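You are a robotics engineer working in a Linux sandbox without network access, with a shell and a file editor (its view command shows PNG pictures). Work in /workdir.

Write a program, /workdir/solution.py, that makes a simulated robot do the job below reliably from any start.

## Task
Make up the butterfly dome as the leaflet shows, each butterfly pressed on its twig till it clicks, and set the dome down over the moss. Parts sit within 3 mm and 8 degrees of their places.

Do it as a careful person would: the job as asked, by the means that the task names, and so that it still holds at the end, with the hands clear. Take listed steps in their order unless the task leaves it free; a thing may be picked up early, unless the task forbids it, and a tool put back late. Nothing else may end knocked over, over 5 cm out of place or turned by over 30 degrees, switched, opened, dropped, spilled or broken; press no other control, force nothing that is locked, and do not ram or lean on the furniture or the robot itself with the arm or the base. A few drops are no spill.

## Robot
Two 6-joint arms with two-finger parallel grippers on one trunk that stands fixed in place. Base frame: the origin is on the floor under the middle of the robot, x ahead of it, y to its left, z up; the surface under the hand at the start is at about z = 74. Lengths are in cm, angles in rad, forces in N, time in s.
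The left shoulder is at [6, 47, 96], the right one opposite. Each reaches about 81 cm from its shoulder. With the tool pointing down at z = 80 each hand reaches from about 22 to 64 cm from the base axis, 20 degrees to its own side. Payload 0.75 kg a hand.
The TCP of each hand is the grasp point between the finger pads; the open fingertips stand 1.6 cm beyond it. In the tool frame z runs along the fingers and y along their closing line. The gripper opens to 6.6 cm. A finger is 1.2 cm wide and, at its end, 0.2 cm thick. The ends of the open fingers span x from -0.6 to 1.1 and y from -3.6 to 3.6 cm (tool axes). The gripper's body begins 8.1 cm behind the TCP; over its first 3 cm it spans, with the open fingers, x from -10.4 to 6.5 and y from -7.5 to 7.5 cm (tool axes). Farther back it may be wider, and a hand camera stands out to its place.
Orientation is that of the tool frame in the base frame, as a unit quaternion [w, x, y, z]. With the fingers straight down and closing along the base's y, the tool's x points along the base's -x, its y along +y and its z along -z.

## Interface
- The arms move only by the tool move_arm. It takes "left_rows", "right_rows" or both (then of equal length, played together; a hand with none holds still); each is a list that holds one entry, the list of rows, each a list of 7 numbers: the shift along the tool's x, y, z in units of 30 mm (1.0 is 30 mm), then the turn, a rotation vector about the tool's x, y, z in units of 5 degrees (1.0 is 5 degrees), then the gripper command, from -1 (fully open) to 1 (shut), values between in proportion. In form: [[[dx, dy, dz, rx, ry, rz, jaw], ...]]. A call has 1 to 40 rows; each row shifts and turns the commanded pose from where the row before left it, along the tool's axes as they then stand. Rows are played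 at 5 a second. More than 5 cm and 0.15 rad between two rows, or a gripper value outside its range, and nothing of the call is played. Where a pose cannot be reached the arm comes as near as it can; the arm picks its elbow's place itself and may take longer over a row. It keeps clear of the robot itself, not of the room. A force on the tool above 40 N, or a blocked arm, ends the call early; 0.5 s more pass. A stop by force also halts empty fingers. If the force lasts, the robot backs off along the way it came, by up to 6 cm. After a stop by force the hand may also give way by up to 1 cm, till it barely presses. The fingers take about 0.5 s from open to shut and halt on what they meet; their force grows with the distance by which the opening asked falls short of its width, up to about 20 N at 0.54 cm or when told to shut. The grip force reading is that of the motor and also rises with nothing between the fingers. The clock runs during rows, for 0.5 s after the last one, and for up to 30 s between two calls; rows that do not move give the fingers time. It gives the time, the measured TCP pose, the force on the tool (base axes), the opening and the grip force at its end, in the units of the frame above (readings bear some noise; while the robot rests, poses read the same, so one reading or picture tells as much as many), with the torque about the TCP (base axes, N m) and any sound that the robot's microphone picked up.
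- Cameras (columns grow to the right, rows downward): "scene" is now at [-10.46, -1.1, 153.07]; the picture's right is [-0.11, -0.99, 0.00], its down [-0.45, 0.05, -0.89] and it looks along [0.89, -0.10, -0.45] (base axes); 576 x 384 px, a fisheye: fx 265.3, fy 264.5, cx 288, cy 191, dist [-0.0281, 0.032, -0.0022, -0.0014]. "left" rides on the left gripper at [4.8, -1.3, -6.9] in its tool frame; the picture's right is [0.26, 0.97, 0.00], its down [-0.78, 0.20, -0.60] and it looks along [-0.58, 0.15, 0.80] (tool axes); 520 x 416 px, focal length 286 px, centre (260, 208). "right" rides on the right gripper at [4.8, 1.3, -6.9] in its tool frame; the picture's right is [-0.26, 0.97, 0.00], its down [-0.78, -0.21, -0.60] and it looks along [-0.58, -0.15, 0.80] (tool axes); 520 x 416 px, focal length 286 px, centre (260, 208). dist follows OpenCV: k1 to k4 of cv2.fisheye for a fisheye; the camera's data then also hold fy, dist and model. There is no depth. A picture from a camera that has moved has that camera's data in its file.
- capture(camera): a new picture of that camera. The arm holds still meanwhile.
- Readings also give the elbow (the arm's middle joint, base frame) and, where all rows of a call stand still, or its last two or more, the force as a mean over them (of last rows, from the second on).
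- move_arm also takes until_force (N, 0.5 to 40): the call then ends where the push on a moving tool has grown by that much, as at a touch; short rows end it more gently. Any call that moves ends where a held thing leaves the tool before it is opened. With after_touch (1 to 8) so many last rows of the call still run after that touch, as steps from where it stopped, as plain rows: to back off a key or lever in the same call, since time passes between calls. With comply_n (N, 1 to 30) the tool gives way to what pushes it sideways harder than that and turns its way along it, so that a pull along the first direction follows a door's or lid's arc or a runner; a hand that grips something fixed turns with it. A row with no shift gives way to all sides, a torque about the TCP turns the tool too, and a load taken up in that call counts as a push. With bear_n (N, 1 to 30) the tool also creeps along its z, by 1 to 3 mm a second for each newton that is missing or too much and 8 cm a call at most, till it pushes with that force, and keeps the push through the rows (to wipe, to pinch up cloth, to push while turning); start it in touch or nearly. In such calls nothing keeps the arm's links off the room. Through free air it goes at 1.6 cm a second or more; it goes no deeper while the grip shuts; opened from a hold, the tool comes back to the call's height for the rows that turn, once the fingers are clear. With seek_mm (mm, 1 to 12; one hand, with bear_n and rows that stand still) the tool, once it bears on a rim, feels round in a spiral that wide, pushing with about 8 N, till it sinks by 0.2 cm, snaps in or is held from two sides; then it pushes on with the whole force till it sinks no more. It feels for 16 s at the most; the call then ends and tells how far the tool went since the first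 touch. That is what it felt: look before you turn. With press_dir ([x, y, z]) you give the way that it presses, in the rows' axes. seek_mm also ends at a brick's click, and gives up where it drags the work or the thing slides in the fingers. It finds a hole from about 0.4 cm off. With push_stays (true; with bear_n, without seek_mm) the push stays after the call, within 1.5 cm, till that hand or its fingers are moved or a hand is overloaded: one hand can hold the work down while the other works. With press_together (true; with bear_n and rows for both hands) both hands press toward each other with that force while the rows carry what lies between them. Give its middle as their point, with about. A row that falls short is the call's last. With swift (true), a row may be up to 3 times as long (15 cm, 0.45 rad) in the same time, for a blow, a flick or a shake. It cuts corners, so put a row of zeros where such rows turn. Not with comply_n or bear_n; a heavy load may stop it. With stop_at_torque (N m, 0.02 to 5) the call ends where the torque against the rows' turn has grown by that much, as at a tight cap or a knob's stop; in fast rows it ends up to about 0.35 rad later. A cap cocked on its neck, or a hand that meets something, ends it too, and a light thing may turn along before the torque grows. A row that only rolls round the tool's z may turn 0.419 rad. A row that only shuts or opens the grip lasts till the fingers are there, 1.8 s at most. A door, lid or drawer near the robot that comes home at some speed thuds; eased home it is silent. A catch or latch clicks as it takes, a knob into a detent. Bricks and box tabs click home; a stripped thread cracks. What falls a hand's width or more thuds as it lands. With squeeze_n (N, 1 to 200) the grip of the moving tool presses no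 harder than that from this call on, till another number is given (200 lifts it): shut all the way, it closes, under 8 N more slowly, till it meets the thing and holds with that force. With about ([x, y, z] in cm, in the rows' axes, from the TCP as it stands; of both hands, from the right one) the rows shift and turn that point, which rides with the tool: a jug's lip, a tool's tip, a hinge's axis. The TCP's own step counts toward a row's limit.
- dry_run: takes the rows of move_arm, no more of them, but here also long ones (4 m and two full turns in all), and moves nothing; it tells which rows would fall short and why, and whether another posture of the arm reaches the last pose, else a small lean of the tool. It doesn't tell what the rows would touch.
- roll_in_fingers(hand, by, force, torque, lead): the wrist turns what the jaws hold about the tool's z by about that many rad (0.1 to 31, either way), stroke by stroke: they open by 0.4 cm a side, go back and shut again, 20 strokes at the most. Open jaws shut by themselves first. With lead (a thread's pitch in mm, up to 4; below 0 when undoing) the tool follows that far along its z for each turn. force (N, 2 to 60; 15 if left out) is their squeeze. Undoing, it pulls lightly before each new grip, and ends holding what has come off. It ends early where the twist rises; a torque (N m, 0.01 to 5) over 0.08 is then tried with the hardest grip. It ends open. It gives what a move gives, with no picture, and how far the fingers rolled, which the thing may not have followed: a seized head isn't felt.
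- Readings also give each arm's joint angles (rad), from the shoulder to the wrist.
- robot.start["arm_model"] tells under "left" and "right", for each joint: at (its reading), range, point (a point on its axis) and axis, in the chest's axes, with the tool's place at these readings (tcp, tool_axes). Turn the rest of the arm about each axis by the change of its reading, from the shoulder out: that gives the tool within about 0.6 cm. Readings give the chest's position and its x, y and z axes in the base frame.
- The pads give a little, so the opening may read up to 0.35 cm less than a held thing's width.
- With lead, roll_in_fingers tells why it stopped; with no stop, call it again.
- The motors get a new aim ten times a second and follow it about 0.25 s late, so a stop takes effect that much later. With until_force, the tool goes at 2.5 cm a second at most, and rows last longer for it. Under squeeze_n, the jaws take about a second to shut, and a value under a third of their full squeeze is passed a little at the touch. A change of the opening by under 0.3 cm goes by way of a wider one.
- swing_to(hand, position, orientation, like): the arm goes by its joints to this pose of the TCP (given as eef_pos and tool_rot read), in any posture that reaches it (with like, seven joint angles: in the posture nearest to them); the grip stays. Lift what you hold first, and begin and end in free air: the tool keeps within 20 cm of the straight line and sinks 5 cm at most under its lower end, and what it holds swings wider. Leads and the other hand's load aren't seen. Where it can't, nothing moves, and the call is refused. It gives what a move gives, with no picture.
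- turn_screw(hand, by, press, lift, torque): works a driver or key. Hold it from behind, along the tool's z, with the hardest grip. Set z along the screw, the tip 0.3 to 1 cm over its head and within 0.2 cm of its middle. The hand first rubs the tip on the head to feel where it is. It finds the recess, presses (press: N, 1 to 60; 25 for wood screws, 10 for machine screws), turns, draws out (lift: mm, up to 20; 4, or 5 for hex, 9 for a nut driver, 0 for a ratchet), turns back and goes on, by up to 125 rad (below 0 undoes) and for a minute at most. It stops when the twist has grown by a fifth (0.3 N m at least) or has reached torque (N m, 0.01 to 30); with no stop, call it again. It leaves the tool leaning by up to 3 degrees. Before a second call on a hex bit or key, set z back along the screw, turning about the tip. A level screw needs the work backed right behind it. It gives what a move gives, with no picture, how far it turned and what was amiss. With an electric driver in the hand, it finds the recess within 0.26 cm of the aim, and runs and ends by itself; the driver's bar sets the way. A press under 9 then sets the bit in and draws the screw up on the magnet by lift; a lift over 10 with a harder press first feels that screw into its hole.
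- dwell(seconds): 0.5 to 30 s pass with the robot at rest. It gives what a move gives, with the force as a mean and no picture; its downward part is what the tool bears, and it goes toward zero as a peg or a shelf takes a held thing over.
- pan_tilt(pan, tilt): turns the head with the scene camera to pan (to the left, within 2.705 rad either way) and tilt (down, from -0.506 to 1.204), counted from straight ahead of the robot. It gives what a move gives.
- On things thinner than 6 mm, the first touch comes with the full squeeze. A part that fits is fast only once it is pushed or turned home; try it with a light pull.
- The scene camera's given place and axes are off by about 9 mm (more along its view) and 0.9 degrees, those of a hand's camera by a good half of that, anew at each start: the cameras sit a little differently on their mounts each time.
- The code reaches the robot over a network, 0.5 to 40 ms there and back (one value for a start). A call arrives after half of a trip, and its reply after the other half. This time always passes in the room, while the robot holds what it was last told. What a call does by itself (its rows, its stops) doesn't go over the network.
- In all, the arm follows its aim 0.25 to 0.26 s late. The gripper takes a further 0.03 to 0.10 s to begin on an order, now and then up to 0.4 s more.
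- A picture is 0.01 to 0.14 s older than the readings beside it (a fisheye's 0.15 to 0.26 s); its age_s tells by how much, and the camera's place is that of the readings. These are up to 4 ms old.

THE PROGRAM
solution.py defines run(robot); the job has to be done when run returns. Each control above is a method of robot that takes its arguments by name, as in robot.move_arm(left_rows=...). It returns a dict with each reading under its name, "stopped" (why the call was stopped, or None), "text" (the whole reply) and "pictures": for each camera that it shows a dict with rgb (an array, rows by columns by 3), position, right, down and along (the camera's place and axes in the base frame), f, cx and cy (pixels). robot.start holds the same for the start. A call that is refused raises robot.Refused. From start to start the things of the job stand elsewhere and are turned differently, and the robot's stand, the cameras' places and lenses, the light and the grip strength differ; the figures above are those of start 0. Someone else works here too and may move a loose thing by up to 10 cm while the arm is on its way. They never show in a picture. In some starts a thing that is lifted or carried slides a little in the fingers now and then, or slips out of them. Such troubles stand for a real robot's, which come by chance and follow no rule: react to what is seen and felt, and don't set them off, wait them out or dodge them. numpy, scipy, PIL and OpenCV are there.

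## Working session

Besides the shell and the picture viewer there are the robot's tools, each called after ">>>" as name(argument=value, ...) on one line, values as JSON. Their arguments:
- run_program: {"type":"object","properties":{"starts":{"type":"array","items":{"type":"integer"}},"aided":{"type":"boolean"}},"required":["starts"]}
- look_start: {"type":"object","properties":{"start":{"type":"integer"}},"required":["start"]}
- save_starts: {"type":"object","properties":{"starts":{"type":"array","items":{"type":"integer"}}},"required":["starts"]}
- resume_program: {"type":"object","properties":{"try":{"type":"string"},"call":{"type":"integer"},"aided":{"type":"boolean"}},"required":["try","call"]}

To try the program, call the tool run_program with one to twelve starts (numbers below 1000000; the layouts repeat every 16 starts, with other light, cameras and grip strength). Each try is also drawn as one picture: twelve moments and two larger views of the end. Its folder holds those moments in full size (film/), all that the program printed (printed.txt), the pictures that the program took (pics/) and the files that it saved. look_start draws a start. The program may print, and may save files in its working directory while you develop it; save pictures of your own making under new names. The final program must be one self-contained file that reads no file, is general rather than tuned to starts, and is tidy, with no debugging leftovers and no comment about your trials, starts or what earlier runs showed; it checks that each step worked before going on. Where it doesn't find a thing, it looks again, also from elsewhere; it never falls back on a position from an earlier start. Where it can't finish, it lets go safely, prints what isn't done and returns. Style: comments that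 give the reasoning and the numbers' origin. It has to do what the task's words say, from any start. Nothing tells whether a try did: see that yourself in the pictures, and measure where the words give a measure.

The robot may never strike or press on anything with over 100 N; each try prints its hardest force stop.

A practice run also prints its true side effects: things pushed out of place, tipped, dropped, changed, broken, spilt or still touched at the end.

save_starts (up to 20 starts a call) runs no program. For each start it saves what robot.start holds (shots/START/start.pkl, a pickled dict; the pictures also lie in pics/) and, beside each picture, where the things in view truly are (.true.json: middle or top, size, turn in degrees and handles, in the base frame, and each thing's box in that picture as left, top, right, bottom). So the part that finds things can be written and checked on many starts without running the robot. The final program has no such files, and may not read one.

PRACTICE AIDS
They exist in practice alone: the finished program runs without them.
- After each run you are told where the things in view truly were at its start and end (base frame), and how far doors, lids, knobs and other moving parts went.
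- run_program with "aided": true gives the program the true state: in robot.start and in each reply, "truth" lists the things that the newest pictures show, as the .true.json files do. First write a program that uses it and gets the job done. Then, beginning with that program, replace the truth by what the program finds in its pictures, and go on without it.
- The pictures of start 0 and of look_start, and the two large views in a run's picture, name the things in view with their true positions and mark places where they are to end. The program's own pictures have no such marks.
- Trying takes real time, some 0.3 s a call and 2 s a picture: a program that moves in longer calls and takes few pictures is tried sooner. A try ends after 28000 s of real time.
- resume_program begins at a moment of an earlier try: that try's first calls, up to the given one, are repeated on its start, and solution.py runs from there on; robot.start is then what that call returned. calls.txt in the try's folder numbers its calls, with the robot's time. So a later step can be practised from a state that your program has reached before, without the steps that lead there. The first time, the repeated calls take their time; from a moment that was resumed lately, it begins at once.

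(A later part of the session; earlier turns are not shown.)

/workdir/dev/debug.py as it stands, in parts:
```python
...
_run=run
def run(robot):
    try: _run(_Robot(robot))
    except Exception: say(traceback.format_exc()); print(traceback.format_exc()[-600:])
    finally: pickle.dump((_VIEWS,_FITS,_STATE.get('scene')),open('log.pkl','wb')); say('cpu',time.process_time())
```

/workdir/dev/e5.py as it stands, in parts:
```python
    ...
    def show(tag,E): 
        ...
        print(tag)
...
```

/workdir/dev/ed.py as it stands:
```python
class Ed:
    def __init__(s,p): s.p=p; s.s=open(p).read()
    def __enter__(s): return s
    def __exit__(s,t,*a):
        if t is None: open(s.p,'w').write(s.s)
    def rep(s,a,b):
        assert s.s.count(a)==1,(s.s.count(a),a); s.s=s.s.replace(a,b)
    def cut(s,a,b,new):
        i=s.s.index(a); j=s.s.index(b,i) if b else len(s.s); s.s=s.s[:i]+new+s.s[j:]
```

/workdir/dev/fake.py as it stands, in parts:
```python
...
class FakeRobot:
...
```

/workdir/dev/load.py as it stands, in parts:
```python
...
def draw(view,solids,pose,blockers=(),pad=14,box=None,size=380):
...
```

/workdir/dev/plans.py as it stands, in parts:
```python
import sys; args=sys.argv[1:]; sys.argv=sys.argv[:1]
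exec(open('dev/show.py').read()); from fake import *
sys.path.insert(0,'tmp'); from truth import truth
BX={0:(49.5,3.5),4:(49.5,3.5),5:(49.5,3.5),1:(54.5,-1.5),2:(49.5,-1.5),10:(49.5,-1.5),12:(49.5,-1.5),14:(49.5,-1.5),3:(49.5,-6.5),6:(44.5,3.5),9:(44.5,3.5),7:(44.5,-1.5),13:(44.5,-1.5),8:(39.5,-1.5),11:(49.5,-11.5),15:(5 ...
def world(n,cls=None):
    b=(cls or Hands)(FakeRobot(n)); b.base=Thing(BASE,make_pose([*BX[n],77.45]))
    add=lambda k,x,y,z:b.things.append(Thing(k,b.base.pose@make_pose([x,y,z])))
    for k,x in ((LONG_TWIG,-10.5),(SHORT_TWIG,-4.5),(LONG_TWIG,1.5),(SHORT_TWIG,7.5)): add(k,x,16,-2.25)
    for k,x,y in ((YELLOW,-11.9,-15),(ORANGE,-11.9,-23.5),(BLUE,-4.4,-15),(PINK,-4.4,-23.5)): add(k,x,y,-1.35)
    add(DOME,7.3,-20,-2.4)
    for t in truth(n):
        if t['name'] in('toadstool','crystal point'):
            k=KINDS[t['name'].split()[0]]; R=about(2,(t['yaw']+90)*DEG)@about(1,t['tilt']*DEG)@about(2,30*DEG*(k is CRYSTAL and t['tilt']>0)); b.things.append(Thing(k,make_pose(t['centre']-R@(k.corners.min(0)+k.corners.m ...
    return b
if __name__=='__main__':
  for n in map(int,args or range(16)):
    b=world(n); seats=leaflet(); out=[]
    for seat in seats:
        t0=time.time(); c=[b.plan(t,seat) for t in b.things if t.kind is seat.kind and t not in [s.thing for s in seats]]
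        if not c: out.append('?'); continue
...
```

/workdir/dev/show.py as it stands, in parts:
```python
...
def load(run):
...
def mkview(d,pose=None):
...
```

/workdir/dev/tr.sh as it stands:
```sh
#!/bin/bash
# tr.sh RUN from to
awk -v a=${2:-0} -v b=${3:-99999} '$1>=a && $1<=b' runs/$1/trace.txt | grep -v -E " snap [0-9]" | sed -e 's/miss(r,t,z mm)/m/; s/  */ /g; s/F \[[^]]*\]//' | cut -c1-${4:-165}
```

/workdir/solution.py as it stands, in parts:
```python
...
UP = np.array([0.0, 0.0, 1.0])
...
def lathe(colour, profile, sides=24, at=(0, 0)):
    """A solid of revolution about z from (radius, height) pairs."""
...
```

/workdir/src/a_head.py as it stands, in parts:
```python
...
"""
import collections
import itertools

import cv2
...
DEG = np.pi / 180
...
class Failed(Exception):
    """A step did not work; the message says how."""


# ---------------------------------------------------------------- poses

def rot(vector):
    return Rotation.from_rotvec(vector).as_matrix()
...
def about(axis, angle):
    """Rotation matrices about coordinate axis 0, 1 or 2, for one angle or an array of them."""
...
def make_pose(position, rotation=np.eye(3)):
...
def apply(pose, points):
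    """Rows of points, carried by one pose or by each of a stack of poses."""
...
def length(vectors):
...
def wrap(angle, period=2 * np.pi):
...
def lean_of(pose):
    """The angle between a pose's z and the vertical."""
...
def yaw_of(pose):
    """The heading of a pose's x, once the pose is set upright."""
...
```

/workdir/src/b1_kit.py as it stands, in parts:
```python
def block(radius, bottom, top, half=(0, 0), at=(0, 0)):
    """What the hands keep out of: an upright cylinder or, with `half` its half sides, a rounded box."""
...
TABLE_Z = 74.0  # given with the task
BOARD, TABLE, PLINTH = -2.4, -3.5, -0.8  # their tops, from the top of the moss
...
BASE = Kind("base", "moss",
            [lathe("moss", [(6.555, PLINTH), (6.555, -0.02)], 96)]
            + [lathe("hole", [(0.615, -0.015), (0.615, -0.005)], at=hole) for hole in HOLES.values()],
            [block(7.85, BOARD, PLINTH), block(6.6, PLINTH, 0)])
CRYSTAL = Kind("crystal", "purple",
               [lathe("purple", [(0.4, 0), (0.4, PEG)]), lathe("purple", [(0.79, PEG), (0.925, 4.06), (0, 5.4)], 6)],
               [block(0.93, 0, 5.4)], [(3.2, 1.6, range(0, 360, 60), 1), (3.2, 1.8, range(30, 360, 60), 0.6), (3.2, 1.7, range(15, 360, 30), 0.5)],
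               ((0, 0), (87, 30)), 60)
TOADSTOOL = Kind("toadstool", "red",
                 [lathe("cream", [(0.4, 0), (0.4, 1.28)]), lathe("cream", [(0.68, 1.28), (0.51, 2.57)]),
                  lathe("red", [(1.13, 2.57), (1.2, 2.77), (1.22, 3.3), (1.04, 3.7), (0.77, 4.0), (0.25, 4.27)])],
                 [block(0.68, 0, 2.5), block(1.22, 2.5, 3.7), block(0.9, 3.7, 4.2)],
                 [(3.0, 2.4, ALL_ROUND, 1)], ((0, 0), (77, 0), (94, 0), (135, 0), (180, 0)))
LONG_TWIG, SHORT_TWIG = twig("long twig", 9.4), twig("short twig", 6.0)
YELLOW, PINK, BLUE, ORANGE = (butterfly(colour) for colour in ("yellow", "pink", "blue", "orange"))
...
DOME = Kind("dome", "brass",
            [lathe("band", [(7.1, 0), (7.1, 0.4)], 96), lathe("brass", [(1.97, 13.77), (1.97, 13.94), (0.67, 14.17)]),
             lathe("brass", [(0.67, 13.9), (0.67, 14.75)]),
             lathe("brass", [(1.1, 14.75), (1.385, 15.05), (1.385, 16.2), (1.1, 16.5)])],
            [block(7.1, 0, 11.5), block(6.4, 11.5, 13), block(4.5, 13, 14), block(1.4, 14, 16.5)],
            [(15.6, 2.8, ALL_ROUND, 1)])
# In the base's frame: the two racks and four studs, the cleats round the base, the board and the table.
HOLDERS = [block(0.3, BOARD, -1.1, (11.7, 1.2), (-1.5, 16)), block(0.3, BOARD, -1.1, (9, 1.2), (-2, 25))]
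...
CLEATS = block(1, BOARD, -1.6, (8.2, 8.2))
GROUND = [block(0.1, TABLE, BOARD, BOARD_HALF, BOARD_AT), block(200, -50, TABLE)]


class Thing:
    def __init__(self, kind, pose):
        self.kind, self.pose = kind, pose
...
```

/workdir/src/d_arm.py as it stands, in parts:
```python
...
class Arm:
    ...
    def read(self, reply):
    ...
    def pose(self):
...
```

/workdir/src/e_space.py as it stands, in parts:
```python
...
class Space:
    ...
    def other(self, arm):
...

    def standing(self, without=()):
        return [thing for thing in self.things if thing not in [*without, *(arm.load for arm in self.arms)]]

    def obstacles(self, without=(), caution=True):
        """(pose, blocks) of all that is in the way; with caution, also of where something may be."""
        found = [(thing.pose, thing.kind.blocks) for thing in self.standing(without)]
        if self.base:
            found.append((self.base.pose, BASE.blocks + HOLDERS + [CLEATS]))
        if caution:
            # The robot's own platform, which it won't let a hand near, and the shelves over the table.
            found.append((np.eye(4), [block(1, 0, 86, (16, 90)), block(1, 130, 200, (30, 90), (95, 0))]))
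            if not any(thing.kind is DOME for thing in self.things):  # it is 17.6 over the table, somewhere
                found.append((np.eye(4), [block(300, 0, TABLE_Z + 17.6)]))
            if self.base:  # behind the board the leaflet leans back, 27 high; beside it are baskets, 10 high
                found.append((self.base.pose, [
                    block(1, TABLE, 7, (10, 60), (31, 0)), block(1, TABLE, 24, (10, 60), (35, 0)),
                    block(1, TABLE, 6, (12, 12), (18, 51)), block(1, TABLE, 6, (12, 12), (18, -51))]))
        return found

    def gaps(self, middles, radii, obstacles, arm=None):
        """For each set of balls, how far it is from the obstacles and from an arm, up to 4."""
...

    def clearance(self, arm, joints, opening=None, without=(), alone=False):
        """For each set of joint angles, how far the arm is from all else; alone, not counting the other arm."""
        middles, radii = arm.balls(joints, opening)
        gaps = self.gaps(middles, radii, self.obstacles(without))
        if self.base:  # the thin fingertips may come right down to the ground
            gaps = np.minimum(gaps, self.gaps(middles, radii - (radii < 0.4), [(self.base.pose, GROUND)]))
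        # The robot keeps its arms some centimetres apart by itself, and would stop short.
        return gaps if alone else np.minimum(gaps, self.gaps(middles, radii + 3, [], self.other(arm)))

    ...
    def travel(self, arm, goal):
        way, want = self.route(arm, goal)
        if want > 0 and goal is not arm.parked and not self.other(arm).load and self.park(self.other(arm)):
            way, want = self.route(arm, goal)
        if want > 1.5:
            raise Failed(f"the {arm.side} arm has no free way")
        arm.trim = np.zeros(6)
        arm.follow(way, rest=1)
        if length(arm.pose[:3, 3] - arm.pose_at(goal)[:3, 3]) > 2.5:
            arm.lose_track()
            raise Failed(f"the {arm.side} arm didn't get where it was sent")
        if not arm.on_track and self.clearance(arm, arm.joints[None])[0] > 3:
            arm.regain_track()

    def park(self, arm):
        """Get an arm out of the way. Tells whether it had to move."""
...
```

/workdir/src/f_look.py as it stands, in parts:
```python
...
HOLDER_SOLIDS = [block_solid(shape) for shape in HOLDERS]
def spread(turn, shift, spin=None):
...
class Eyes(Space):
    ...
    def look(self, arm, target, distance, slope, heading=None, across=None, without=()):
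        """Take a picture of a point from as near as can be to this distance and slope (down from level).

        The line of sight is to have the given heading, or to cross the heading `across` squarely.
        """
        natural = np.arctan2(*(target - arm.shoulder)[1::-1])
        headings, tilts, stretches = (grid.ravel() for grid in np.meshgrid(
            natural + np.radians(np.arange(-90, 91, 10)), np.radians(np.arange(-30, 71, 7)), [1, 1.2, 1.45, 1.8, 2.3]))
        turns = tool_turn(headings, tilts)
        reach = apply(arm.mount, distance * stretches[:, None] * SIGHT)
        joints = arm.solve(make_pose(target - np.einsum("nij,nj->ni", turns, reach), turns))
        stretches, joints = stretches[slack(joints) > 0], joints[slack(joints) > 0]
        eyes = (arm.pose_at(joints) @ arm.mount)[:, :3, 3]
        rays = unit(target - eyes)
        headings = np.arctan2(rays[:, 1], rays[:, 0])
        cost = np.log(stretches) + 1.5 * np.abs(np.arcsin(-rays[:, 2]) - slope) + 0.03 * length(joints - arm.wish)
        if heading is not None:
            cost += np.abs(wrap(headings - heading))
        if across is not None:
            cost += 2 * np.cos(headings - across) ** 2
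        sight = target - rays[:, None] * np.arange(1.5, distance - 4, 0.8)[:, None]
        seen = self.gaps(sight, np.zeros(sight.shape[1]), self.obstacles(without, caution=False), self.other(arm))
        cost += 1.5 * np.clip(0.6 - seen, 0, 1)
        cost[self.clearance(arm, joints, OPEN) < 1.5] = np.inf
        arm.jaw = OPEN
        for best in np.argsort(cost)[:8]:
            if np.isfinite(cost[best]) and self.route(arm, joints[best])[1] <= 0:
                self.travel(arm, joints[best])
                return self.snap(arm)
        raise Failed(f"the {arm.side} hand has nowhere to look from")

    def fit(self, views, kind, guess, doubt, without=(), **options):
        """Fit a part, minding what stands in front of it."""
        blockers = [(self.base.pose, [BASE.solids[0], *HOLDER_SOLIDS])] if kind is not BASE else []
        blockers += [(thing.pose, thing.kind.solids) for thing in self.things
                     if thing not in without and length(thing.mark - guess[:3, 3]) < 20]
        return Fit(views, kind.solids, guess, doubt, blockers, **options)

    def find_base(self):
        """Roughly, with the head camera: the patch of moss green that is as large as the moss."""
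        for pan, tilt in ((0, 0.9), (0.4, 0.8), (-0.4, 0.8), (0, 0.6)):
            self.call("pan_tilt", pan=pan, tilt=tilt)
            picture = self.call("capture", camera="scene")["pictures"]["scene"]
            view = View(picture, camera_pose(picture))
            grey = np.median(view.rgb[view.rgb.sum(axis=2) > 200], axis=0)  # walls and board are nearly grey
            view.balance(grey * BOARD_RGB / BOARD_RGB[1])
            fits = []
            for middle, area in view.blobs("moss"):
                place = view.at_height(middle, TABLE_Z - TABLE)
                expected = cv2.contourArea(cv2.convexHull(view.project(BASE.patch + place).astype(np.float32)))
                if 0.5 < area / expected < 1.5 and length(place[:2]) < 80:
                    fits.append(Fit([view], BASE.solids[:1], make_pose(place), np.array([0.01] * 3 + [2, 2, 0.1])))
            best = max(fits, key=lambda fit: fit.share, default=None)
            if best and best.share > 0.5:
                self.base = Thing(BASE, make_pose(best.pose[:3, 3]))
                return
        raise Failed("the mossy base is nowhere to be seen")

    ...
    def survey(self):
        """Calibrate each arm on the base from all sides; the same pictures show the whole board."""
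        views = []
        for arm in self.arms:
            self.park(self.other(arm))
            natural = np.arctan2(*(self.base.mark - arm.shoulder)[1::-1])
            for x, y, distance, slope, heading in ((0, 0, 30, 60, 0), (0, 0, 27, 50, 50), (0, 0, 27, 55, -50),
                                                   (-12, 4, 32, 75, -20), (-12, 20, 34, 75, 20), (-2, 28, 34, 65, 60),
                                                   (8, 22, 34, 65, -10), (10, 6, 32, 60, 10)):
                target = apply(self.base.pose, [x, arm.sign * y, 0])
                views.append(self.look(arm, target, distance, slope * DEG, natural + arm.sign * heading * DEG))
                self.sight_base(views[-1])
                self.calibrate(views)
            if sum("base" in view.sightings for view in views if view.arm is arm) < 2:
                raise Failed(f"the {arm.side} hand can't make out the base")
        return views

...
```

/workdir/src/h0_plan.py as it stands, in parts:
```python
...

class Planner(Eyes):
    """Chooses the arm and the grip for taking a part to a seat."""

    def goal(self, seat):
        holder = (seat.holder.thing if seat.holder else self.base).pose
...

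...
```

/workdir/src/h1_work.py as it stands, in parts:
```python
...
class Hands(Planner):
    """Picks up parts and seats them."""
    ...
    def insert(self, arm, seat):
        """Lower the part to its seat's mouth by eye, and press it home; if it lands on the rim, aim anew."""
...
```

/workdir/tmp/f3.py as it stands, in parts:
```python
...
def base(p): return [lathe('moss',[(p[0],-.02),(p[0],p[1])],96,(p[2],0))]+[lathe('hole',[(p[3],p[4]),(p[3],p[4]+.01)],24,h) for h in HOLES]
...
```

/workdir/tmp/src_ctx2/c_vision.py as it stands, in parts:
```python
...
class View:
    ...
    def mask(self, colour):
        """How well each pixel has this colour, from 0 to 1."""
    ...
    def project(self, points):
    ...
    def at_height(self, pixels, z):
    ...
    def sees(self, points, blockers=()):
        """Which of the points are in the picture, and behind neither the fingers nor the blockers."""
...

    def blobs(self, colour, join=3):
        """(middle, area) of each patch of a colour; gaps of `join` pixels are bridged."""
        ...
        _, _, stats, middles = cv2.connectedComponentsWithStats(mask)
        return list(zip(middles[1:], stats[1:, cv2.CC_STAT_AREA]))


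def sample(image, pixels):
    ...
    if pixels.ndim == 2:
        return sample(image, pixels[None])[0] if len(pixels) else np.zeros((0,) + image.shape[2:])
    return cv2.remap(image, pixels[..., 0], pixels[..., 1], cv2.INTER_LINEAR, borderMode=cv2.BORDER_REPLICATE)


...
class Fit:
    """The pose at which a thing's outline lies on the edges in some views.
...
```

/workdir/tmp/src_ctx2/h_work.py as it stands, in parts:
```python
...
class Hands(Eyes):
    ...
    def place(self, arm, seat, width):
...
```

View /workdir/runs/020_start6/film.png

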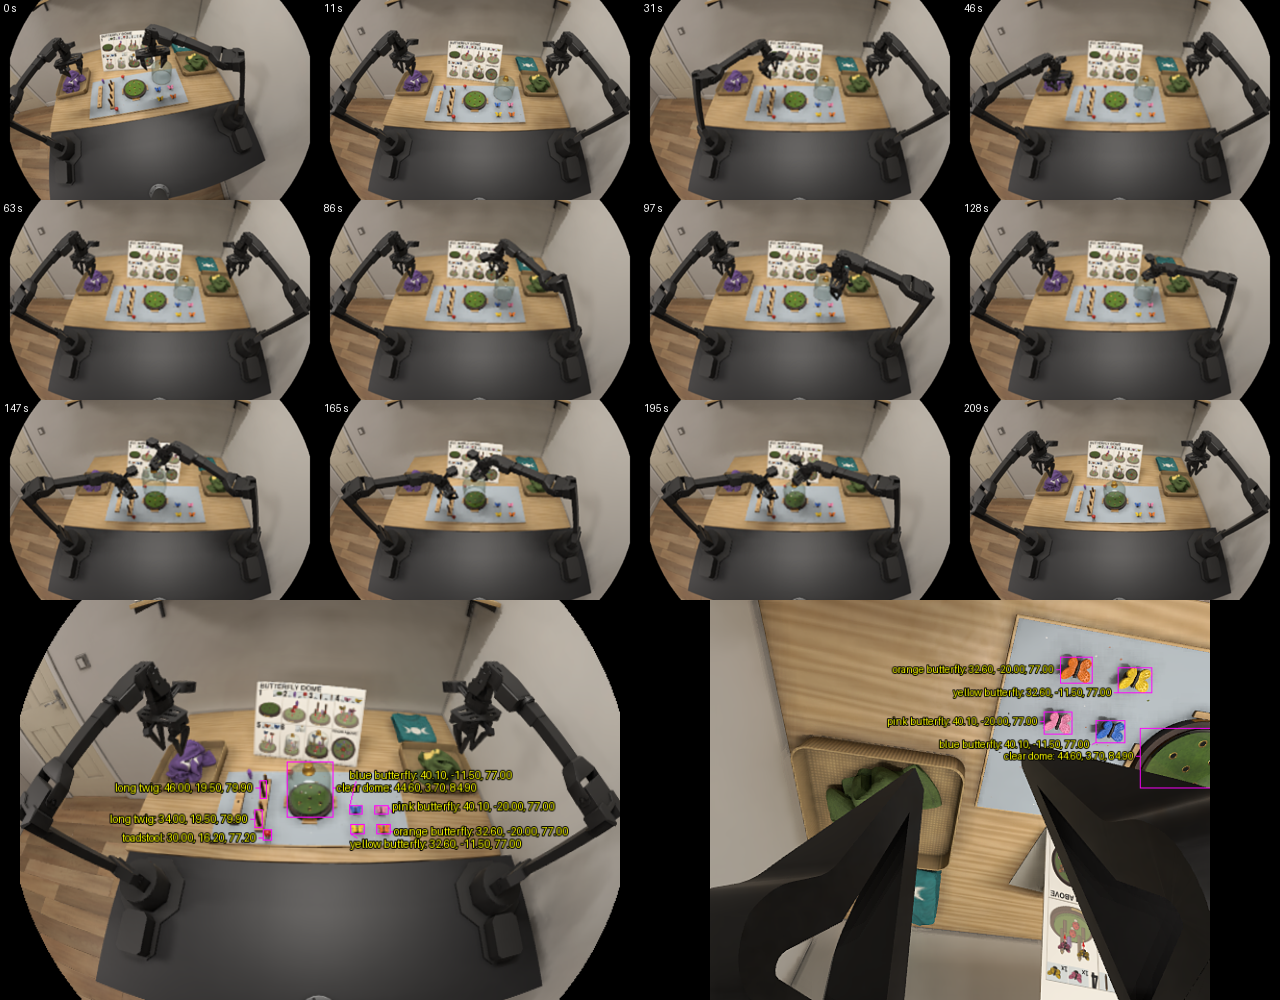

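```bash
cd /workdir
cat > src/g_find.py <<'EOF'


# ---------------------------------------------------------------- finding the parts

KIT = [DOME, CRYSTAL, TOADSTOOL, TOADSTOOL, LONG_TWIG, LONG_TWIG, SHORT_TWIG, SHORT_TWIG, YELLOW, PINK, BLUE, ORANGE]


def cover(views, kind, poses):
    """For each pose, how well the inside of a part's outline has the part's colours."""
    total = 0
    for solid in kind.solids:
        points = apply(poses, solid.middle + 0.75 * (solid.corners[::1 + len(solid.corners) // 20] - solid.middle))
        for view in views:
            own, main = (sample(view.mask(colour), view.project(points)) for colour in (solid.colour, kind.colour))
            total += np.maximum(own, 0.7 * main).mean(axis=1)  # a piece may be hidden behind the main one
    return total / len(kind.solids)


class Finder(Eyes):
    """Keeps track of the kit's parts, wherever they stand or lie."""

    def missing(self):
        return collections.Counter(KIT) - collections.Counter(thing.kind for thing in self.things)

    def hotspots(self, views, kind):
        """Places that have a kind's colour in most of the views that show them, and their votes.

        They are sought along the line of sight of each patch, where it would be about as large as the part.
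        """
        lowest = min((rest @ kind.mark)[2] - (kind.corners @ rest[2]).min() for rest in kind.rests)
        heights = self.base.pose[2, 3] + TABLE + lowest + np.arange(-0.5, 13, 0.25)[:, None]
        size = ConvexHull(kind.patch).area / 4  # the mean area of a convex body's shadow
        places = [np.zeros((0, 3))]
        for view in views:
            for middle, area in view.blobs(kind.colour):
                line = view.at_height(middle, heights)
                share = area * (length(line - view.pose[:3, 3]) / view.focal[0]) ** 2 / size
                places.append(line[(share > 0.15) & (share < 5)])
        places = np.concatenate(places)
        # Not on the leaflet's pictures or in the baskets, and not in a thing that is known.
        known = [(thing.pose, thing.kind.blocks) for thing in self.standing() + [self.base]]
        places = places[(length(places - self.base.mark) < 55)
                        & (self.gaps(places[:, None], np.zeros(1), [(self.base.pose, SURROUNDINGS)]) > -3)
                        & (self.gaps(places[:, None], np.zeros(1), known) > 0.1)]
        votes = np.zeros(len(places))
        for view in views:
            votes += view.sees(places) * (1.6 * sample(view.patches(kind.colour), view.project(places)) - 0.6)
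        return places[votes > 1.3], votes[votes > 1.3]

    def recognise(self, views, kinds, place):
        """The part, of one of these kinds, whose outline fits best at this place, if any fits."""
        views = sorted((view for view in views if view.sees(place[None], self.blockers(place))[0]),
                       key=lambda view: length(view.pose[:3, 3] - place))[:6]
        best, most = None, 0
        for kind in kinds if len(views) > 1 else ():
            for rest in kind.rests:
                upright = lean_of(rest) < 0.1
                turns = about(2, np.arange(0, max(kind.symmetry, 1) if upright else 360, 15) * DEG) @ rest
                poses = make_pose(place - turns @ kind.mark, turns)
                covers = cover(views, kind, poses)
                peaks = np.flatnonzero((covers >= np.roll(covers, 1)) & (covers >= np.roll(covers, -1)))
                for index in peaks[np.argsort(-covers[peaks])[:3]]:
                    fit = self.fit(views, kind, poses[index], spread(0.01 if upright else 0.2, 0.8, 0.3),
                                   frame=make_pose(place))
                    evidence = np.sum(2 * fit.hits - fit.counts)  # edges found, less edges missed
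                    if evidence > most and np.sum(fit.shares > 0.5) > 1:
                        best, most = Thing(kind, fit.pose), evidence
        return best

    def search(self, views):
        """Find in these views whatever is missing."""
        for colour in dict.fromkeys(kind.colour for kind in self.missing()):
            kinds = [kind for kind in dict.fromkeys(KIT) if kind.colour == colour]
            places, votes = self.hotspots(views, kinds[-1])
            for _ in range(14):
                if not len(places) or not any(self.missing()[kind] for kind in kinds):
                    break
                near = length(places - places[np.argmax(votes)]) < 2
                thing = self.recognise(views, kinds, np.median(places[near & (votes > 0.75 * votes.max())], axis=0))
                if thing:
                    near |= self.gaps(places[:, None], np.zeros(1), [(thing.pose, thing.kind.blocks)]) < 0.8
                    if self.missing()[thing.kind] and all(length(thing.mark - known.mark) > 1 for known in self.things):
                        self.things.append(thing)
                places, votes = places[~near], votes[~near]

    def hunt(self, hints):
        """Look for what is missing: from all sides where it was last, and then all over the table."""
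        stops = [(arm, hint, heading) for hint in hints for arm in self.nearest_arms(hint) for heading in (0, 45, -45)]
        for arm in self.arms:
            stops += [(arm, apply(self.base.pose, [x, arm.sign * y, BOARD]), 30 * (-1) ** (x + y // 16))
                      for x, y in itertools.product((-23, -12, -1, 12), (2, 18, 34))]
        views = []
        for count, (arm, target, heading) in enumerate(stops, 1):
            if not self.missing():
                return
            self.park(self.other(arm))
            with contextlib.suppress(Unseen):
                views.append(self.look(arm, target, 32, 65 * DEG, heading * DEG))
            if count % 3 == 0:
                self.search(views)
EOF
python3 - <<'EOF'
import sys; sys.path.insert(0,'dev')
from ed import Ed
with Ed('src/a_head.py') as e:
    e.rep("import collections\n","import collections\nimport contextlib\n")
    e.rep('''    """A step did not work; the message says how."""
''','''    """A step did not work; the message says how."""


class Unseen(Failed):
    """A hand has nowhere to look at a place from."""
''')
with Ed('src/b1_kit.py') as e:
    e.rep('''block(200, -50, TABLE)]
''','''block(200, -50, TABLE)]
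# Behind the board the leaflet leans back, 27 high; beside the board are baskets, 10 high.
SURROUNDINGS = [block(1, -50, 7, (10, 60), (31, 0)), block(1, -50, 24, (10, 60), (35, 0)),
                block(1, -50, 6, (12, 12), (18, 51)), block(1, -50, 6, (12, 12), (18, -51))]
''')
with Ed('src/c_vision.py') as e:
    e.cut('''    def blobs(self, colour, join=3):''','''        return list(zip(middles''','''    def patches(self, colour):
        """Where a colour is, with narrow gaps bridged: a butterfly's body, a toadstool's dots."""
        return cv2.morphologyEx((self.mask(colour) > 0.5).astype(np.uint8), cv2.MORPH_CLOSE, np.ones((7, 7), np.uint8))

    def blobs(self, colour):
        """(middle, area) of each patch of a colour."""
        _, _, stats, middles = cv2.connectedComponentsWithStats(self.patches(colour))
''')
    e.rep('''        return sample(image, pixels[None])[0] if len(pixels) else np.zeros((0,) + image.shape[2:])
''','''        batches = [sample(image, pixels[None, k:k + 30000])[0] for k in range(0, len(pixels), 30000)]  # OpenCV's limit
        return np.concatenate(batches) if batches else np.zeros((0,) + image.shape[2:])
''')
with Ed('src/e_space.py') as e:
    e.cut('''            if self.base:  # behind the board''','''        return found''','''            if self.base:
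                found.append((self.base.pose, SURROUNDINGS))
''')
    e.rep('''    def standing(self''','''    def nearest_arms(self, place):
        return sorted(self.arms, key=lambda arm: length(place - arm.shoulder))

    def standing(self''')
    e.rep('''        if not arm.on_track and self.clearance''','''        arm.trim = 0.5 * (goal - arm.joints) * arm.on_track
        if not arm.on_track and self.clearance''')
with Ed('src/f_look.py') as e:
    e.rep('''        The line of sight is to have the given heading, or to cross the heading `across` squarely.
''','''        The line of sight is to be turned by `heading` from the arm's own, or to cross the heading `across` squarely.
''')
    e.rep("cost += np.abs(wrap(headings - heading))","cost += np.abs(wrap(headings - natural - heading))")
    e.rep("natural + arm.sign * heading * DEG","arm.sign * heading * DEG")
    e.rep('''            natural = np.arctan2(*(self.base.mark - arm.shoulder)[1::-1])
''','')
    e.rep('raise Failed(f"the {arm.side} hand has nowhere','raise Unseen(f"the {arm.side} hand has nowhere')
    e.cut('''    def fit(self, views, kind''','''    def find_base''','''    def blockers(self, place, without=()):
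        """(pose, solids) of what may hide a place."""
        found = [(thing.pose, thing.kind.solids) for thing in self.things
                 if thing not in without and length(thing.mark - place) < 20]
        return found + [(self.base.pose, [BASE.solids[0], *HOLDER_SOLIDS])] * (self.base not in without)

    def fit(self, views, kind, guess, doubt, without=(), **options):
        blockers = self.blockers(guess[:3, 3], [self.base] if kind is BASE else without)
        return Fit(views, kind.solids, guess, doubt, blockers, **options)

''')
with Ed('src/h0_plan.py') as e:
    e.rep("class Planner(Eyes)","class Planner(Finder)")
open('dev/e13.py','w').write('''
def run(robot):
    b=Hands(robot)
    for a in b.arms: b.park(a)
    b.find_base(); views=b.survey(); _STATE['base']=b.base.pose; _STATE['quiet']=1
    t0=time.process_time(); b.search(views)
    print([k.name for k in b.missing()],'%.0fs'%(time.process_time()-t0))
''')
with Ed('dev/debug.py') as e:
    e.rep("(_VIEWS,_FITS,_STATE.get('scene'))","(_VIEWS,_FITS,_STATE.get('scene'),_STATE.get('base'))")
open('dev/search.py','w').write('''import sys; args=sys.argv[1:]; sys.argv=sys.argv[:1]
exec(open('dev/show.py').read()); from fake import *
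def setup(run,idx=range(16)):
    L=load(run); V,F=L[:2]; b=Hands(FakeRobot(0)); b.base=Thing(BASE,L[3] if len(L)>3 and L[3] is not None else F[0]['base'])
    return b,[mkview(V[i]) for i in idx],[t for i in idx for t in V[i]['truth']]
if __name__=='__main__':
  for run in args:
    b,views,T=setup(run); t0=time.time(); n=[0]; rec=b.recognise
    def r(*a): n[0]+=1; return rec(*a)
    b.recognise=r
    b.search(views); print(run,'missing',[k.name for k in b.missing()],n,'%.0fs'%(time.time()-t0))
    shift=b.base.pose[:3,3]-[t['centre'] for t in T if 'mossy' in t['name']][0]-[0,0,1.15]; out=[]
    for th in b.things:
        k=th.kind; c=apply(th.pose,(k.corners.min(0)+k.corners.max(0))/2)-shift
        t=min((t for t in T if k.name in t['name'] and 'board' not in t['name'] and 'leaflet' not in t['name']),key=lambda t:length(t['centre']-c))
        dy=wrap(np.degrees(yaw_of(th.pose))-t['yaw']-90,k.symmetry) if k.symmetry and t['tilt']<10 else 0
        out.append('%s %.0f %.0f/%d %.0f'%(k.name[:2],10*length(c-t['centre']),np.degrees(lean_of(th.pose)),t['tilt'],dy))
    print('  ',' | '.join(out),flush=True)
''')
EOF
python3 dev/search.py 020_start1 020_start4 020_start6 020_start8 020_start11 020_start15
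```

```text
020_start1 missing ['dome'] [36] 22s
   cr 0 0/0 -1 | to 1 0/0 0 | to 0 0/0 0 | lo 15 0/0 0 | sh 1 0/0 0 | lo 2 0/0 0 | sh 1 0/0 0 | ye 1 3/0 -0 | pi 1 3/0 -1 | bl 1 1/0 -1 | or 2 9/0 -0
020_start4 missing ['dome'] [45] 35s
   cr 3 0/0 -1 | to 4 0/0 0 | to 2 0/0 0 | sh 2 0/0 0 | sh 2 0/0 0 | lo 2 0/0 0 | lo 3 0/0 0 | ye 3 5/0 1 | pi 1 5/0 0 | bl 3 2/0 -0 | or 3 6/0 0
020_start6 missing ['dome', 'long twig'] [42] 27s
   cr 2 0/0 -5 | to 1 0/0 0 | to 2 0/0 0 | sh 2 0/0 0 | lo 13 1/0 0 | sh 68 0/0 0 | ye 159 46/0 -126 | pi 4 1/0 -0 | bl 3 5/0 -2 | or 5 8/0 0
020_start8 missing ['dome'] [27] 23s
   cr 1 0/0 2 | to 2 0/0 0 | to 3 0/0 0 | sh 2 0/0 0 | lo 1 0/0 0 | sh 2 0/0 0 | lo 14 0/0 0 | ye 194 44/0 142 | pi 1 1/0 -0 | bl 0 0/0 0 | or 0 0/0 1
020_start11 missing ['dome'] [38] 24s
   cr 2 0/0 -1 | to 1 0/0 0 | to 2 0/0 0 | sh 2 0/0 0 | lo 3 0/0 0 | sh 2 0/0 0 | lo 1 0/0 0 | ye 168 49/0 -152 | pi 1 0/0 -0 | bl 2 5/0 -1 | or 5 0/0 0
020_start15 missing ['dome'] [38] 26s
   cr 1 0/0 2 | to 1 0/0 0 | to 2 0/0 0 | lo 9 0/0 0 | sh 0 0/0 0 | sh 1 0/0 0 | lo 1 0/0 0 | ye 212 46/0 135 | pi 1 1/0 -1 | bl 1 0/0 -0 | or 1 0/0 -0
```

```bash
cd /workdir && cat > tmp/t1.py <<'EOF'
import sys; sys.argv=sys.argv[:1]; __name__='x'
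exec(open('dev/search.py').read())
for run in ('020_start6','020_start8','020_start15'):
    b,views,T=setup(run)
    p,v=b.hotspots(views,DOME); k=b.base.pose[:3,3]+[7.3,-20,12.75]
    o=np.argsort(-v); near=length(p-k)<1.5
    print(len(p),v.max(),(p[o[:5]]-k).round(1).tolist(),'true votes',v[near].max() if near.any() else None)
    vs=sorted((view for view in views if view.sees(k[None])[0]),key=lambda view: length(view.pose[:3, 3] - k))[:6]
    f=b.fit(vs,DOME,make_pose(k-DOME.mark),spread(.01,.8,.3)); print(f.shares,f.counts)
ims=[]
for v in vs[:4]:
    ims.append(draw(v,DOME.solids,f.pose))
for v in vs[:4]:
    ims.append(cv2.resize(np.dstack([v.mask('brass'),v.mask('yellow'),v.mask('bark')])[::-1,::-1]*255,(380,380)).astype(np.uint8))
cv2.imwrite('tmp/show.png',np.vstack([np.hstack(ims[i:i+4]) for i in (0,4)])[...,::-1])
EOF
python3 tmp/t1.py
```

```text
112 6.0 [[0.2, -1.0, -0.6], [-0.0, -0.5, -0.4], [-0.3, 0.1, -0.1], [-0.6, 0.6, 0.1], [0.1, -1.0, -0.9]] true votes 6.0
[0.44 0.21 0.26 0.41 0.46 0.37] [226 247 183 195 142 150]
82 6.0 [[0.8, -1.1, -0.9], [0.5, -0.6, -0.6], [0.2, -0.0, -0.4], [-0.0, 0.5, -0.1], [-0.3, 1.1, 0.1]] true votes 6.0
[0.5  0.28 0.29 0.21 0.3  0.15] [223 237 205 190  96 124]
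124 8.0 [[0.6, -1.0, -0.9], [0.5, -0.3, -0.6], [0.3, 0.6, -0.4], [0.5, -0.6, -0.6], [1.5, 0.1, -1.6]] true votes 8.0
[0.33 0.24 0.3  0.23 0.51 0.2 ] [266 245 189 135 135 152]
```

View /workdir/tmp/show.png

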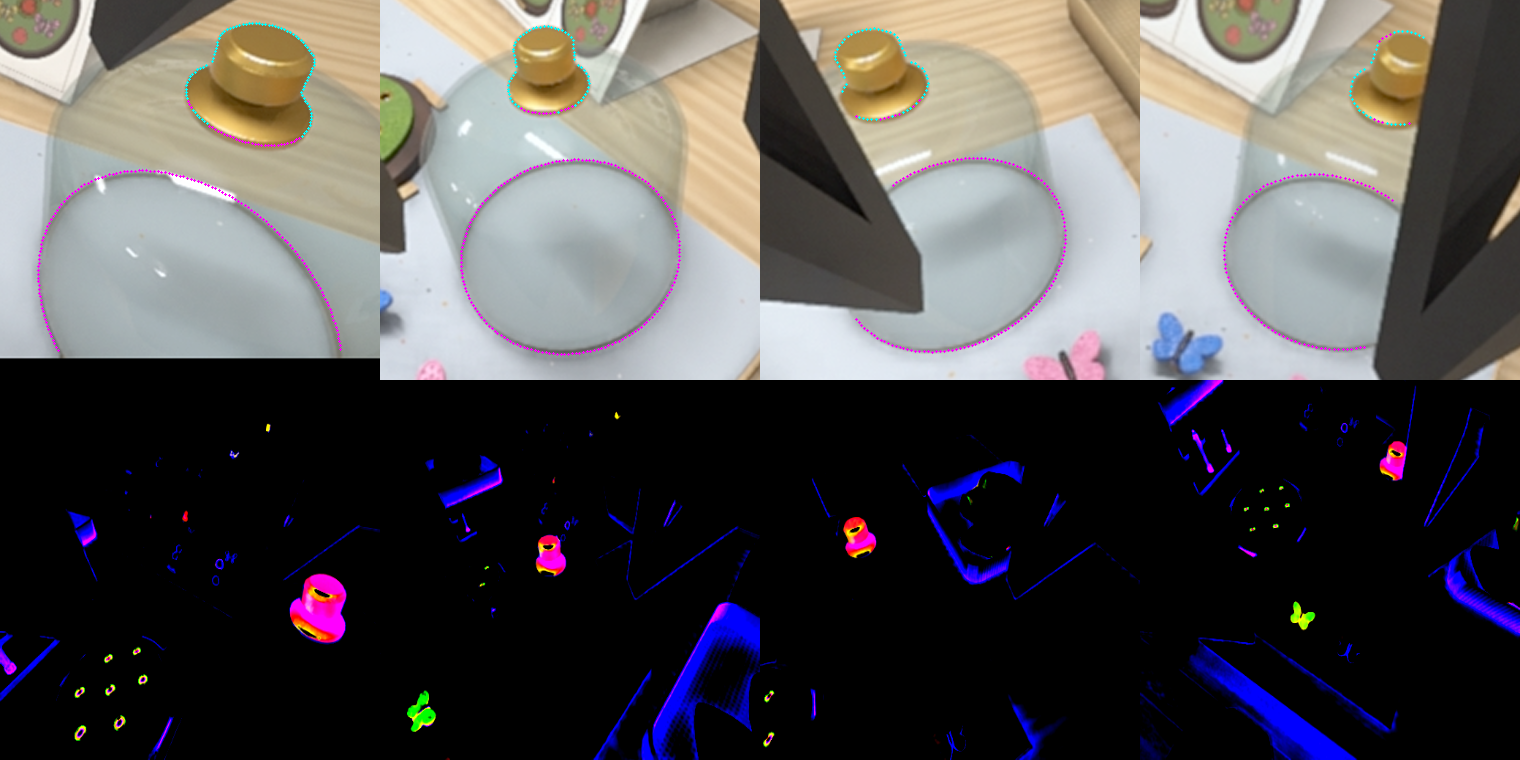

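```bash
cd /workdir && python3 - <<'EOF'
import sys; sys.path.insert(0,'dev')
from ed import Ed
with Ed('src/b1_kit.py') as e:
    e.rep('''# In the base's frame: the two racks''','''# The band shows only from the side, not through the glass or from over 45 degrees: as if this cone hid it.
GLASS = lathe("", [(6.5, 0.6), (10.5, 3.6)])
# In the base's frame: the two racks''')
with Ed('src/f_look.py') as e:
    e.rep("        return Fit(views, kind.solids, guess, doubt, blockers, **options)","        return Fit(views, kind.solids, guess, doubt, blockers + [(guess, [GLASS])] * (kind is DOME), **options)")
with Ed('src/g_find.py') as e:
    e.cut('''        for kind in kinds if len(views) > 1''','''        return best

    def search''','''        for kind in kinds if len(views) > 1 else ():
            for guess in guesses(views, kind, place):
                upright = lean_of(guess) < 0.1
                fit = self.fit(views, kind, guess, spread(0.01 if upright else 0.2, 0.8, 0.3), frame=make_pose(place))
                evidence = np.sum(2 * fit.hits - fit.counts)  # edges found, less edges missed
                if evidence > most and np.sum(fit.shares > 0.5) > 1 and (upright or lean_of(fit.pose) > 0.3):
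                    best, most = Thing(kind, fit.pose), evidence
''')
    e.rep('''class Finder(Eyes):''','''def guesses(views, kind, place):
    """For each way a part can rest at about this place, the three most promising headings."""
    # Half hidden, a long part looks shifted along its axis.
    marks = kind.mark + np.outer([0, -0.15, 0.15, -0.3, 0.3], UP) * np.ptp(kind.patch[:, 2])
    for rest in kind.rests:
        turns = about(2, np.arange(0, 360 if lean_of(rest) > 0.1 else max(kind.symmetry, 1), 15) * DEG) @ rest
        poses = np.array([make_pose(place - turns @ mark, turns) for mark in marks])
        covers = cover(views, kind, poses.reshape(-1, 4, 4)).reshape(len(marks), -1)
        best = covers.max(axis=0)
        peaks = np.flatnonzero((best >= np.roll(best, 1)) & (best >= np.roll(best, -1)))
        for peak in peaks[np.argsort(-best[peaks])[:3]]:
            yield poses[np.argmax(covers[:, peak]), peak]


class Finder(Eyes):''')
EOF
python3 dev/search.py 020_start1 020_start4 020_start6 > tmp/a.txt & python3 dev/search.py 020_start8 020_start11 020_start15; wait; cat tmp/a.txt
cat src/*.py dev/e13.py dev/debug.py > solution.py && python3 -c "import solution"
```

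```text
020_start8 missing [] [22] 24s
   do 2 0/0 0 | cr 1 0/0 2 | to 2 0/0 0 | to 3 0/0 0 | sh 2 0/0 0 | lo 1 0/0 0 | sh 2 0/0 0 | lo 2 0/0 0 | ye 155 47/0 -154 | pi 1 0/0 -0 | bl 0 0/0 0 | or 0 0/0 1
020_start11 missing ['crystal', 'short twig'] [40] 27s
   do 1 0/0 0 | to 1 0/0 0 | to 2 0/0 0 | lo 68 0/0 0 | lo 2 0/0 0 | sh 2 0/0 0 | ye 1 0/0 -0 | pi 1 0/0 -0 | bl 1 0/0 -0 | or 5 0/0 0
020_start15 missing [] [27] 26s
   do 1 0/0 0 | cr 1 0/0 2 | to 1 0/0 0 | to 2 0/0 0 | lo 1 0/0 0 | sh 1 0/0 0 | sh 1 0/0 0 | lo 1 0/0 0 | ye 212 46/0 134 | pi 1 0/0 -0 | bl 1 0/0 -0 | or 1 0/0 -0
020_start1 missing [] [23] 20s
   do 1 0/0 0 | cr 0 0/0 -1 | to 1 0/0 0 | to 0 0/0 0 | lo 2 0/0 0 | sh 1 0/0 0 | lo 2 0/0 0 | sh 1 0/0 0 | ye 1 0/0 -0 | pi 1 0/0 -0 | bl 1 0/0 -0 | or 2 0/0 0
020_start4 missing [] [33] 29s
   do 3 0/0 0 | cr 3 0/0 -1 | to 4 0/0 0 | to 2 0/0 0 | sh 2 0/0 0 | sh 2 0/0 0 | lo 2 0/0 0 | lo 3 0/0 0 | ye 2 0/0 0 | pi 1 0/0 1 | bl 3 0/0 0 | or 3 0/0 0
020_start6 missing [] [28] 32s
   do 1 0/0 0 | cr 2 0/0 -5 | to 1 0/0 0 | to 2 0/0 0 | sh 2 0/0 0 | lo 1 0/0 0 | lo 2 0/0 0 | sh 1 0/0 0 | ye 3 0/0 -1 | pi 4 0/0 -1 | bl 3 0/0 -0 | or 4 0/0 -0
```

```bash
cd /workdir && cat > tmp/t1.py <<'EOF'
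import sys; A=sys.argv[1:]; sys.argv=sys.argv[:1]; __name__='x'
exec(open('dev/search.py').read())
ims=[]
for a in A:
    run,name=a.split(':'); kind=[k for n,k in KINDS.items() if n.startswith(name)][0]
    b,views,T=setup(run)
    p,v=b.hotspots(views,kind)
    for i in range(2):
        if not len(p): break
        near=length(p-p[np.argmax(v)])<2; pl=np.median(p[near&(v>.75*v.max())],axis=0)
        vs=sorted((view for view in views if view.sees(pl[None])[0]),key=lambda view: length(view.pose[:3, 3] - pl))[:6]
        fs=[b.fit(vs,kind,g,spread(.01 if lean_of(g)<.1 else .2,.8,.3),frame=make_pose(pl)) for g in guesses(vs,kind,pl)]
        f=max(fs,key=lambda f:np.sum(2*f.hits-f.counts))
        print(a,pl-b.base.pose[:3,3],v.max(),f.shares,f.counts,np.degrees(lean_of(f.pose)),f.pose[:3,3]-b.base.pose[:3,3],'upright',fs[0].shares,fs[0].pose[2,3]-b.base.pose[2,3])
        ims+=[draw(x,kind.solids,f.pose,pad=25) for x in vs[:2]]
        p,v=p[~near],v[~near]
while len(ims)%4: ims.append(ims[0]*0)
cv2.imwrite('tmp/show.png',cv2.resize(np.vstack([np.hstack(ims[i:i+4]) for i in range(0,len(ims),4)])[...,::-1],None,fx=.75,fy=.75,interpolation=cv2.INTER_AREA))
EOF
python3 tmp/t1.py 020_start8:ye 020_start15:ye 020_start11:cr
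```

```text
020_start8:ye [-2.19  3.42  0.15] 15.0 [0.25 0.25 0.25 0.17 0.33 0.  ] [ 4  3 12  2  7  0] 45.03559798948468 [-1.81  3.04 -2.65] upright [0.12 0.1  0.06 0.19 0.08 0.2 ] -1.3307197685048635
020_start8:ye [-0.26  0.07  0.15] 15.0 [0.33 0.33 0.   0.   0.33 0.42] [4 5 0 0 4 5] 45.802954442756736 [-0.02  0.41 -2.47] upright [0.06 0.05 0.16 0.12 0.17 0.01] -0.7353808405781024
020_start15:ye [-2.16 -3.4   0.15] 13.0 [0.42 0.67 0.17 0.46 0.   0.  ] [ 5 12  2 13  0  0] 45.72605527657367 [-1.86 -3.04 -2.38] upright [0.   0.05 0.24 0.08 0.13 0.11] -1.3234474696253073
020_start15:ye [2.39 3.16 0.15] 12.0 [0.29 0.35 0.3  0.33 0.33 0.25] [21 23 20  9 15  5] 48.615240200273576 [ 1.26  3.15 -1.4 ] upright [0. 0. 0. 0. 0. 0.] -1.4315559921222842
020_start11:cr [16.52 40.72  5.39] 5.0 [0.26 0.16 0.   0.46 0.39] [53 44 10 26 18] 81.0255728990009 [15.74 38.95  6.02] upright [0.25 0.08 0.04 0.13 0.1 ] 3.6028232951045283
020_start11:cr [15.57 40.44  6.89] 3.4 [0.45 0.03 0.   0.38 0.39] [76 36 18 26 23] 103.90187934498837 [17.9  41.47  8.22] upright [0.26 0.05 0.04 0.16 0.1 ] 3.6669437647348246
```

View /workdir/tmp/show.png

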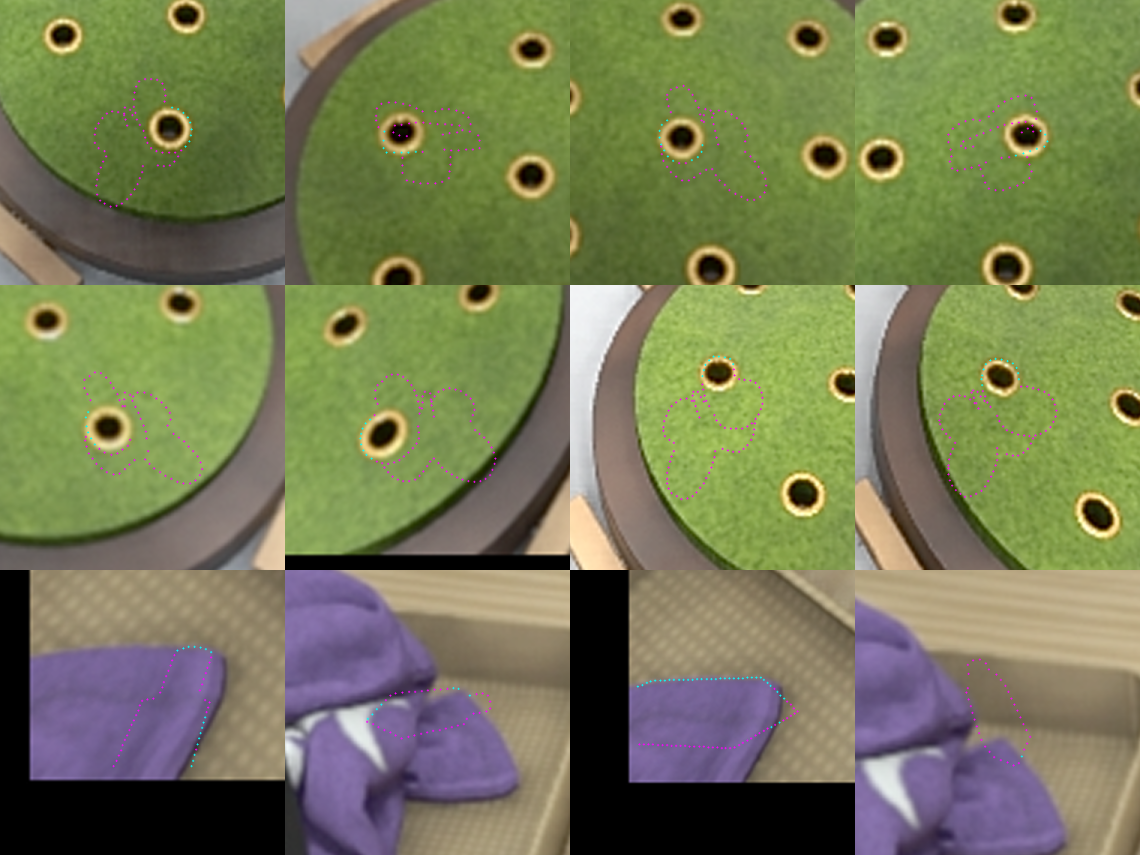

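```bash
cd /workdir && python3 - <<'EOF'
import sys; sys.path.insert(0,'dev')
from ed import Ed
with Ed('src/c_vision.py') as e:
    e.cut('''        """Where a colour is, with narrow''','''    def blobs''','''        """Where a colour is: without thin fringes, and with gaps like a butterfly's body bridged."""
        mask = cv2.morphologyEx((self.mask(colour) > 0.5).astype(np.uint8), cv2.MORPH_OPEN, np.ones((3, 3), np.uint8))
        return cv2.morphologyEx(mask, cv2.MORPH_CLOSE, np.ones((7, 7), np.uint8))

''')
with Ed('src/f_look.py') as e:
    e.rep("(-12, 4, 32, 75, -20), (-12, 20, 34, 75, 20)","(-16, 3, 32, 75, -20), (-14, 19, 34, 75, 20)")
with Ed('src/g_find.py') as e:
    e.cut('''        places = places[(length(places - self.base''','''        votes = np.zeros''','''        places = places[(length(places - self.base.mark) < 55)
                        & (self.point_gaps(places * [1, 1, 0] + TABLE_Z * UP, [(self.base.pose, SURROUNDINGS)]) > -2)
                        & (self.point_gaps(places, known) > 0.25)]
''')
    e.rep("self.gaps(places[:, None], np.zeros(1), [(thing.pose, thing.kind.blocks)])","self.point_gaps(places, [(thing.pose, thing.kind.blocks)])")
    e.rep('''    def recognise(self''','''    def could_rest(self, kind, pose):
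        """Whether a part in this pose neither floats nor has sunk into the ground, to within a fit's error."""
        ground = [(self.base.pose, GROUND + BASE.blocks)]
        supports = ground + self.obstacles(caution=False)
        return (self.point_gaps(apply(pose, kind.patch), ground).min() > -0.7
                and self.point_gaps(apply(pose, kind.corners), supports).min() < 0.8)

    def recognise(self''')
    e.rep('''                if evidence > most and np.sum(fit.shares > 0.5) > 1 and (upright or lean_of(fit.pose) > 0.3):
''','''                if (evidence > most and np.sum((fit.shares > 0.5) & (fit.hits > 15)) > 1
                        and (upright or lean_of(fit.pose) > 0.3) and self.could_rest(kind, fit.pose)):
''')
with Ed('src/e_space.py') as e:
    e.rep('''    def clearance(self''','''    def point_gaps(self, points, obstacles):
        return self.gaps(points[:, None], np.zeros(1), obstacles)

    def clearance(self''')
EOF
python3 dev/search.py 020_start1 020_start4 020_start6 > tmp/a.txt & python3 dev/search.py 020_start8 020_start11 020_start15; wait; cat tmp/a.txt
```

```text
020_start8 missing [] [16] 13s
   do 2 0/0 0 | cr 1 0/0 3 | to 2 0/0 0 | to 2 0/0 0 | sh 2 0/0 0 | lo 1 0/0 0 | sh 2 0/0 0 | lo 2 0/0 0 | ye 1 0/0 1 | pi 1 0/0 -0 | bl 0 0/0 0 | or 0 0/0 1
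020_start11 missing ['crystal'] [23] 13s
   do 1 0/0 0 | to 1 0/0 0 | to 2 0/0 0 | lo 1 1/0 0 | sh 2 0/0 0 | sh 2 0/0 0 | lo 2 0/0 0 | ye 1 0/0 -0 | pi 1 0/0 -0 | bl 1 0/0 -0 | or 4 0/0 0
020_start15 missing [] [16] 14s
   do 1 0/0 0 | cr 1 0/0 2 | to 1 0/0 0 | to 2 0/0 0 | lo 1 0/0 0 | sh 1 0/0 0 | sh 1 0/0 0 | lo 1 0/0 0 | ye 1 0/0 0 | pi 1 0/0 -0 | bl 1 0/0 -0 | or 2 0/0 0
020_start1 missing [] [13] 11s
   do 1 0/0 0 | cr 0 0/0 -1 | to 1 0/0 0 | to 0 0/0 0 | lo 2 0/0 0 | sh 1 0/0 0 | lo 2 0/0 0 | sh 1 0/0 0 | ye 1 0/0 -0 | pi 1 0/0 -0 | bl 1 0/0 -0 | or 2 0/0 0
020_start4 missing [] [16] 12s
   do 3 0/0 0 | cr 3 0/0 -2 | to 4 0/0 0 | to 2 0/0 0 | sh 2 0/0 0 | sh 2 0/0 0 | lo 3 1/0 0 | lo 3 0/0 0 | ye 2 0/0 1 | pi 1 0/0 1 | bl 3 0/0 0 | or 3 0/0 1
020_start6 missing [] [15] 15s
   do 1 0/0 0 | cr 2 0/0 -0 | to 1 0/0 0 | to 2 0/0 0 | lo 1 0/0 0 | sh 1 0/0 0 | sh 1 0/0 0 | lo 2 0/0 0 | ye 3 0/0 -1 | pi 4 0/0 -1 | bl 3 0/0 -0 | or 5 0/0 -0
```

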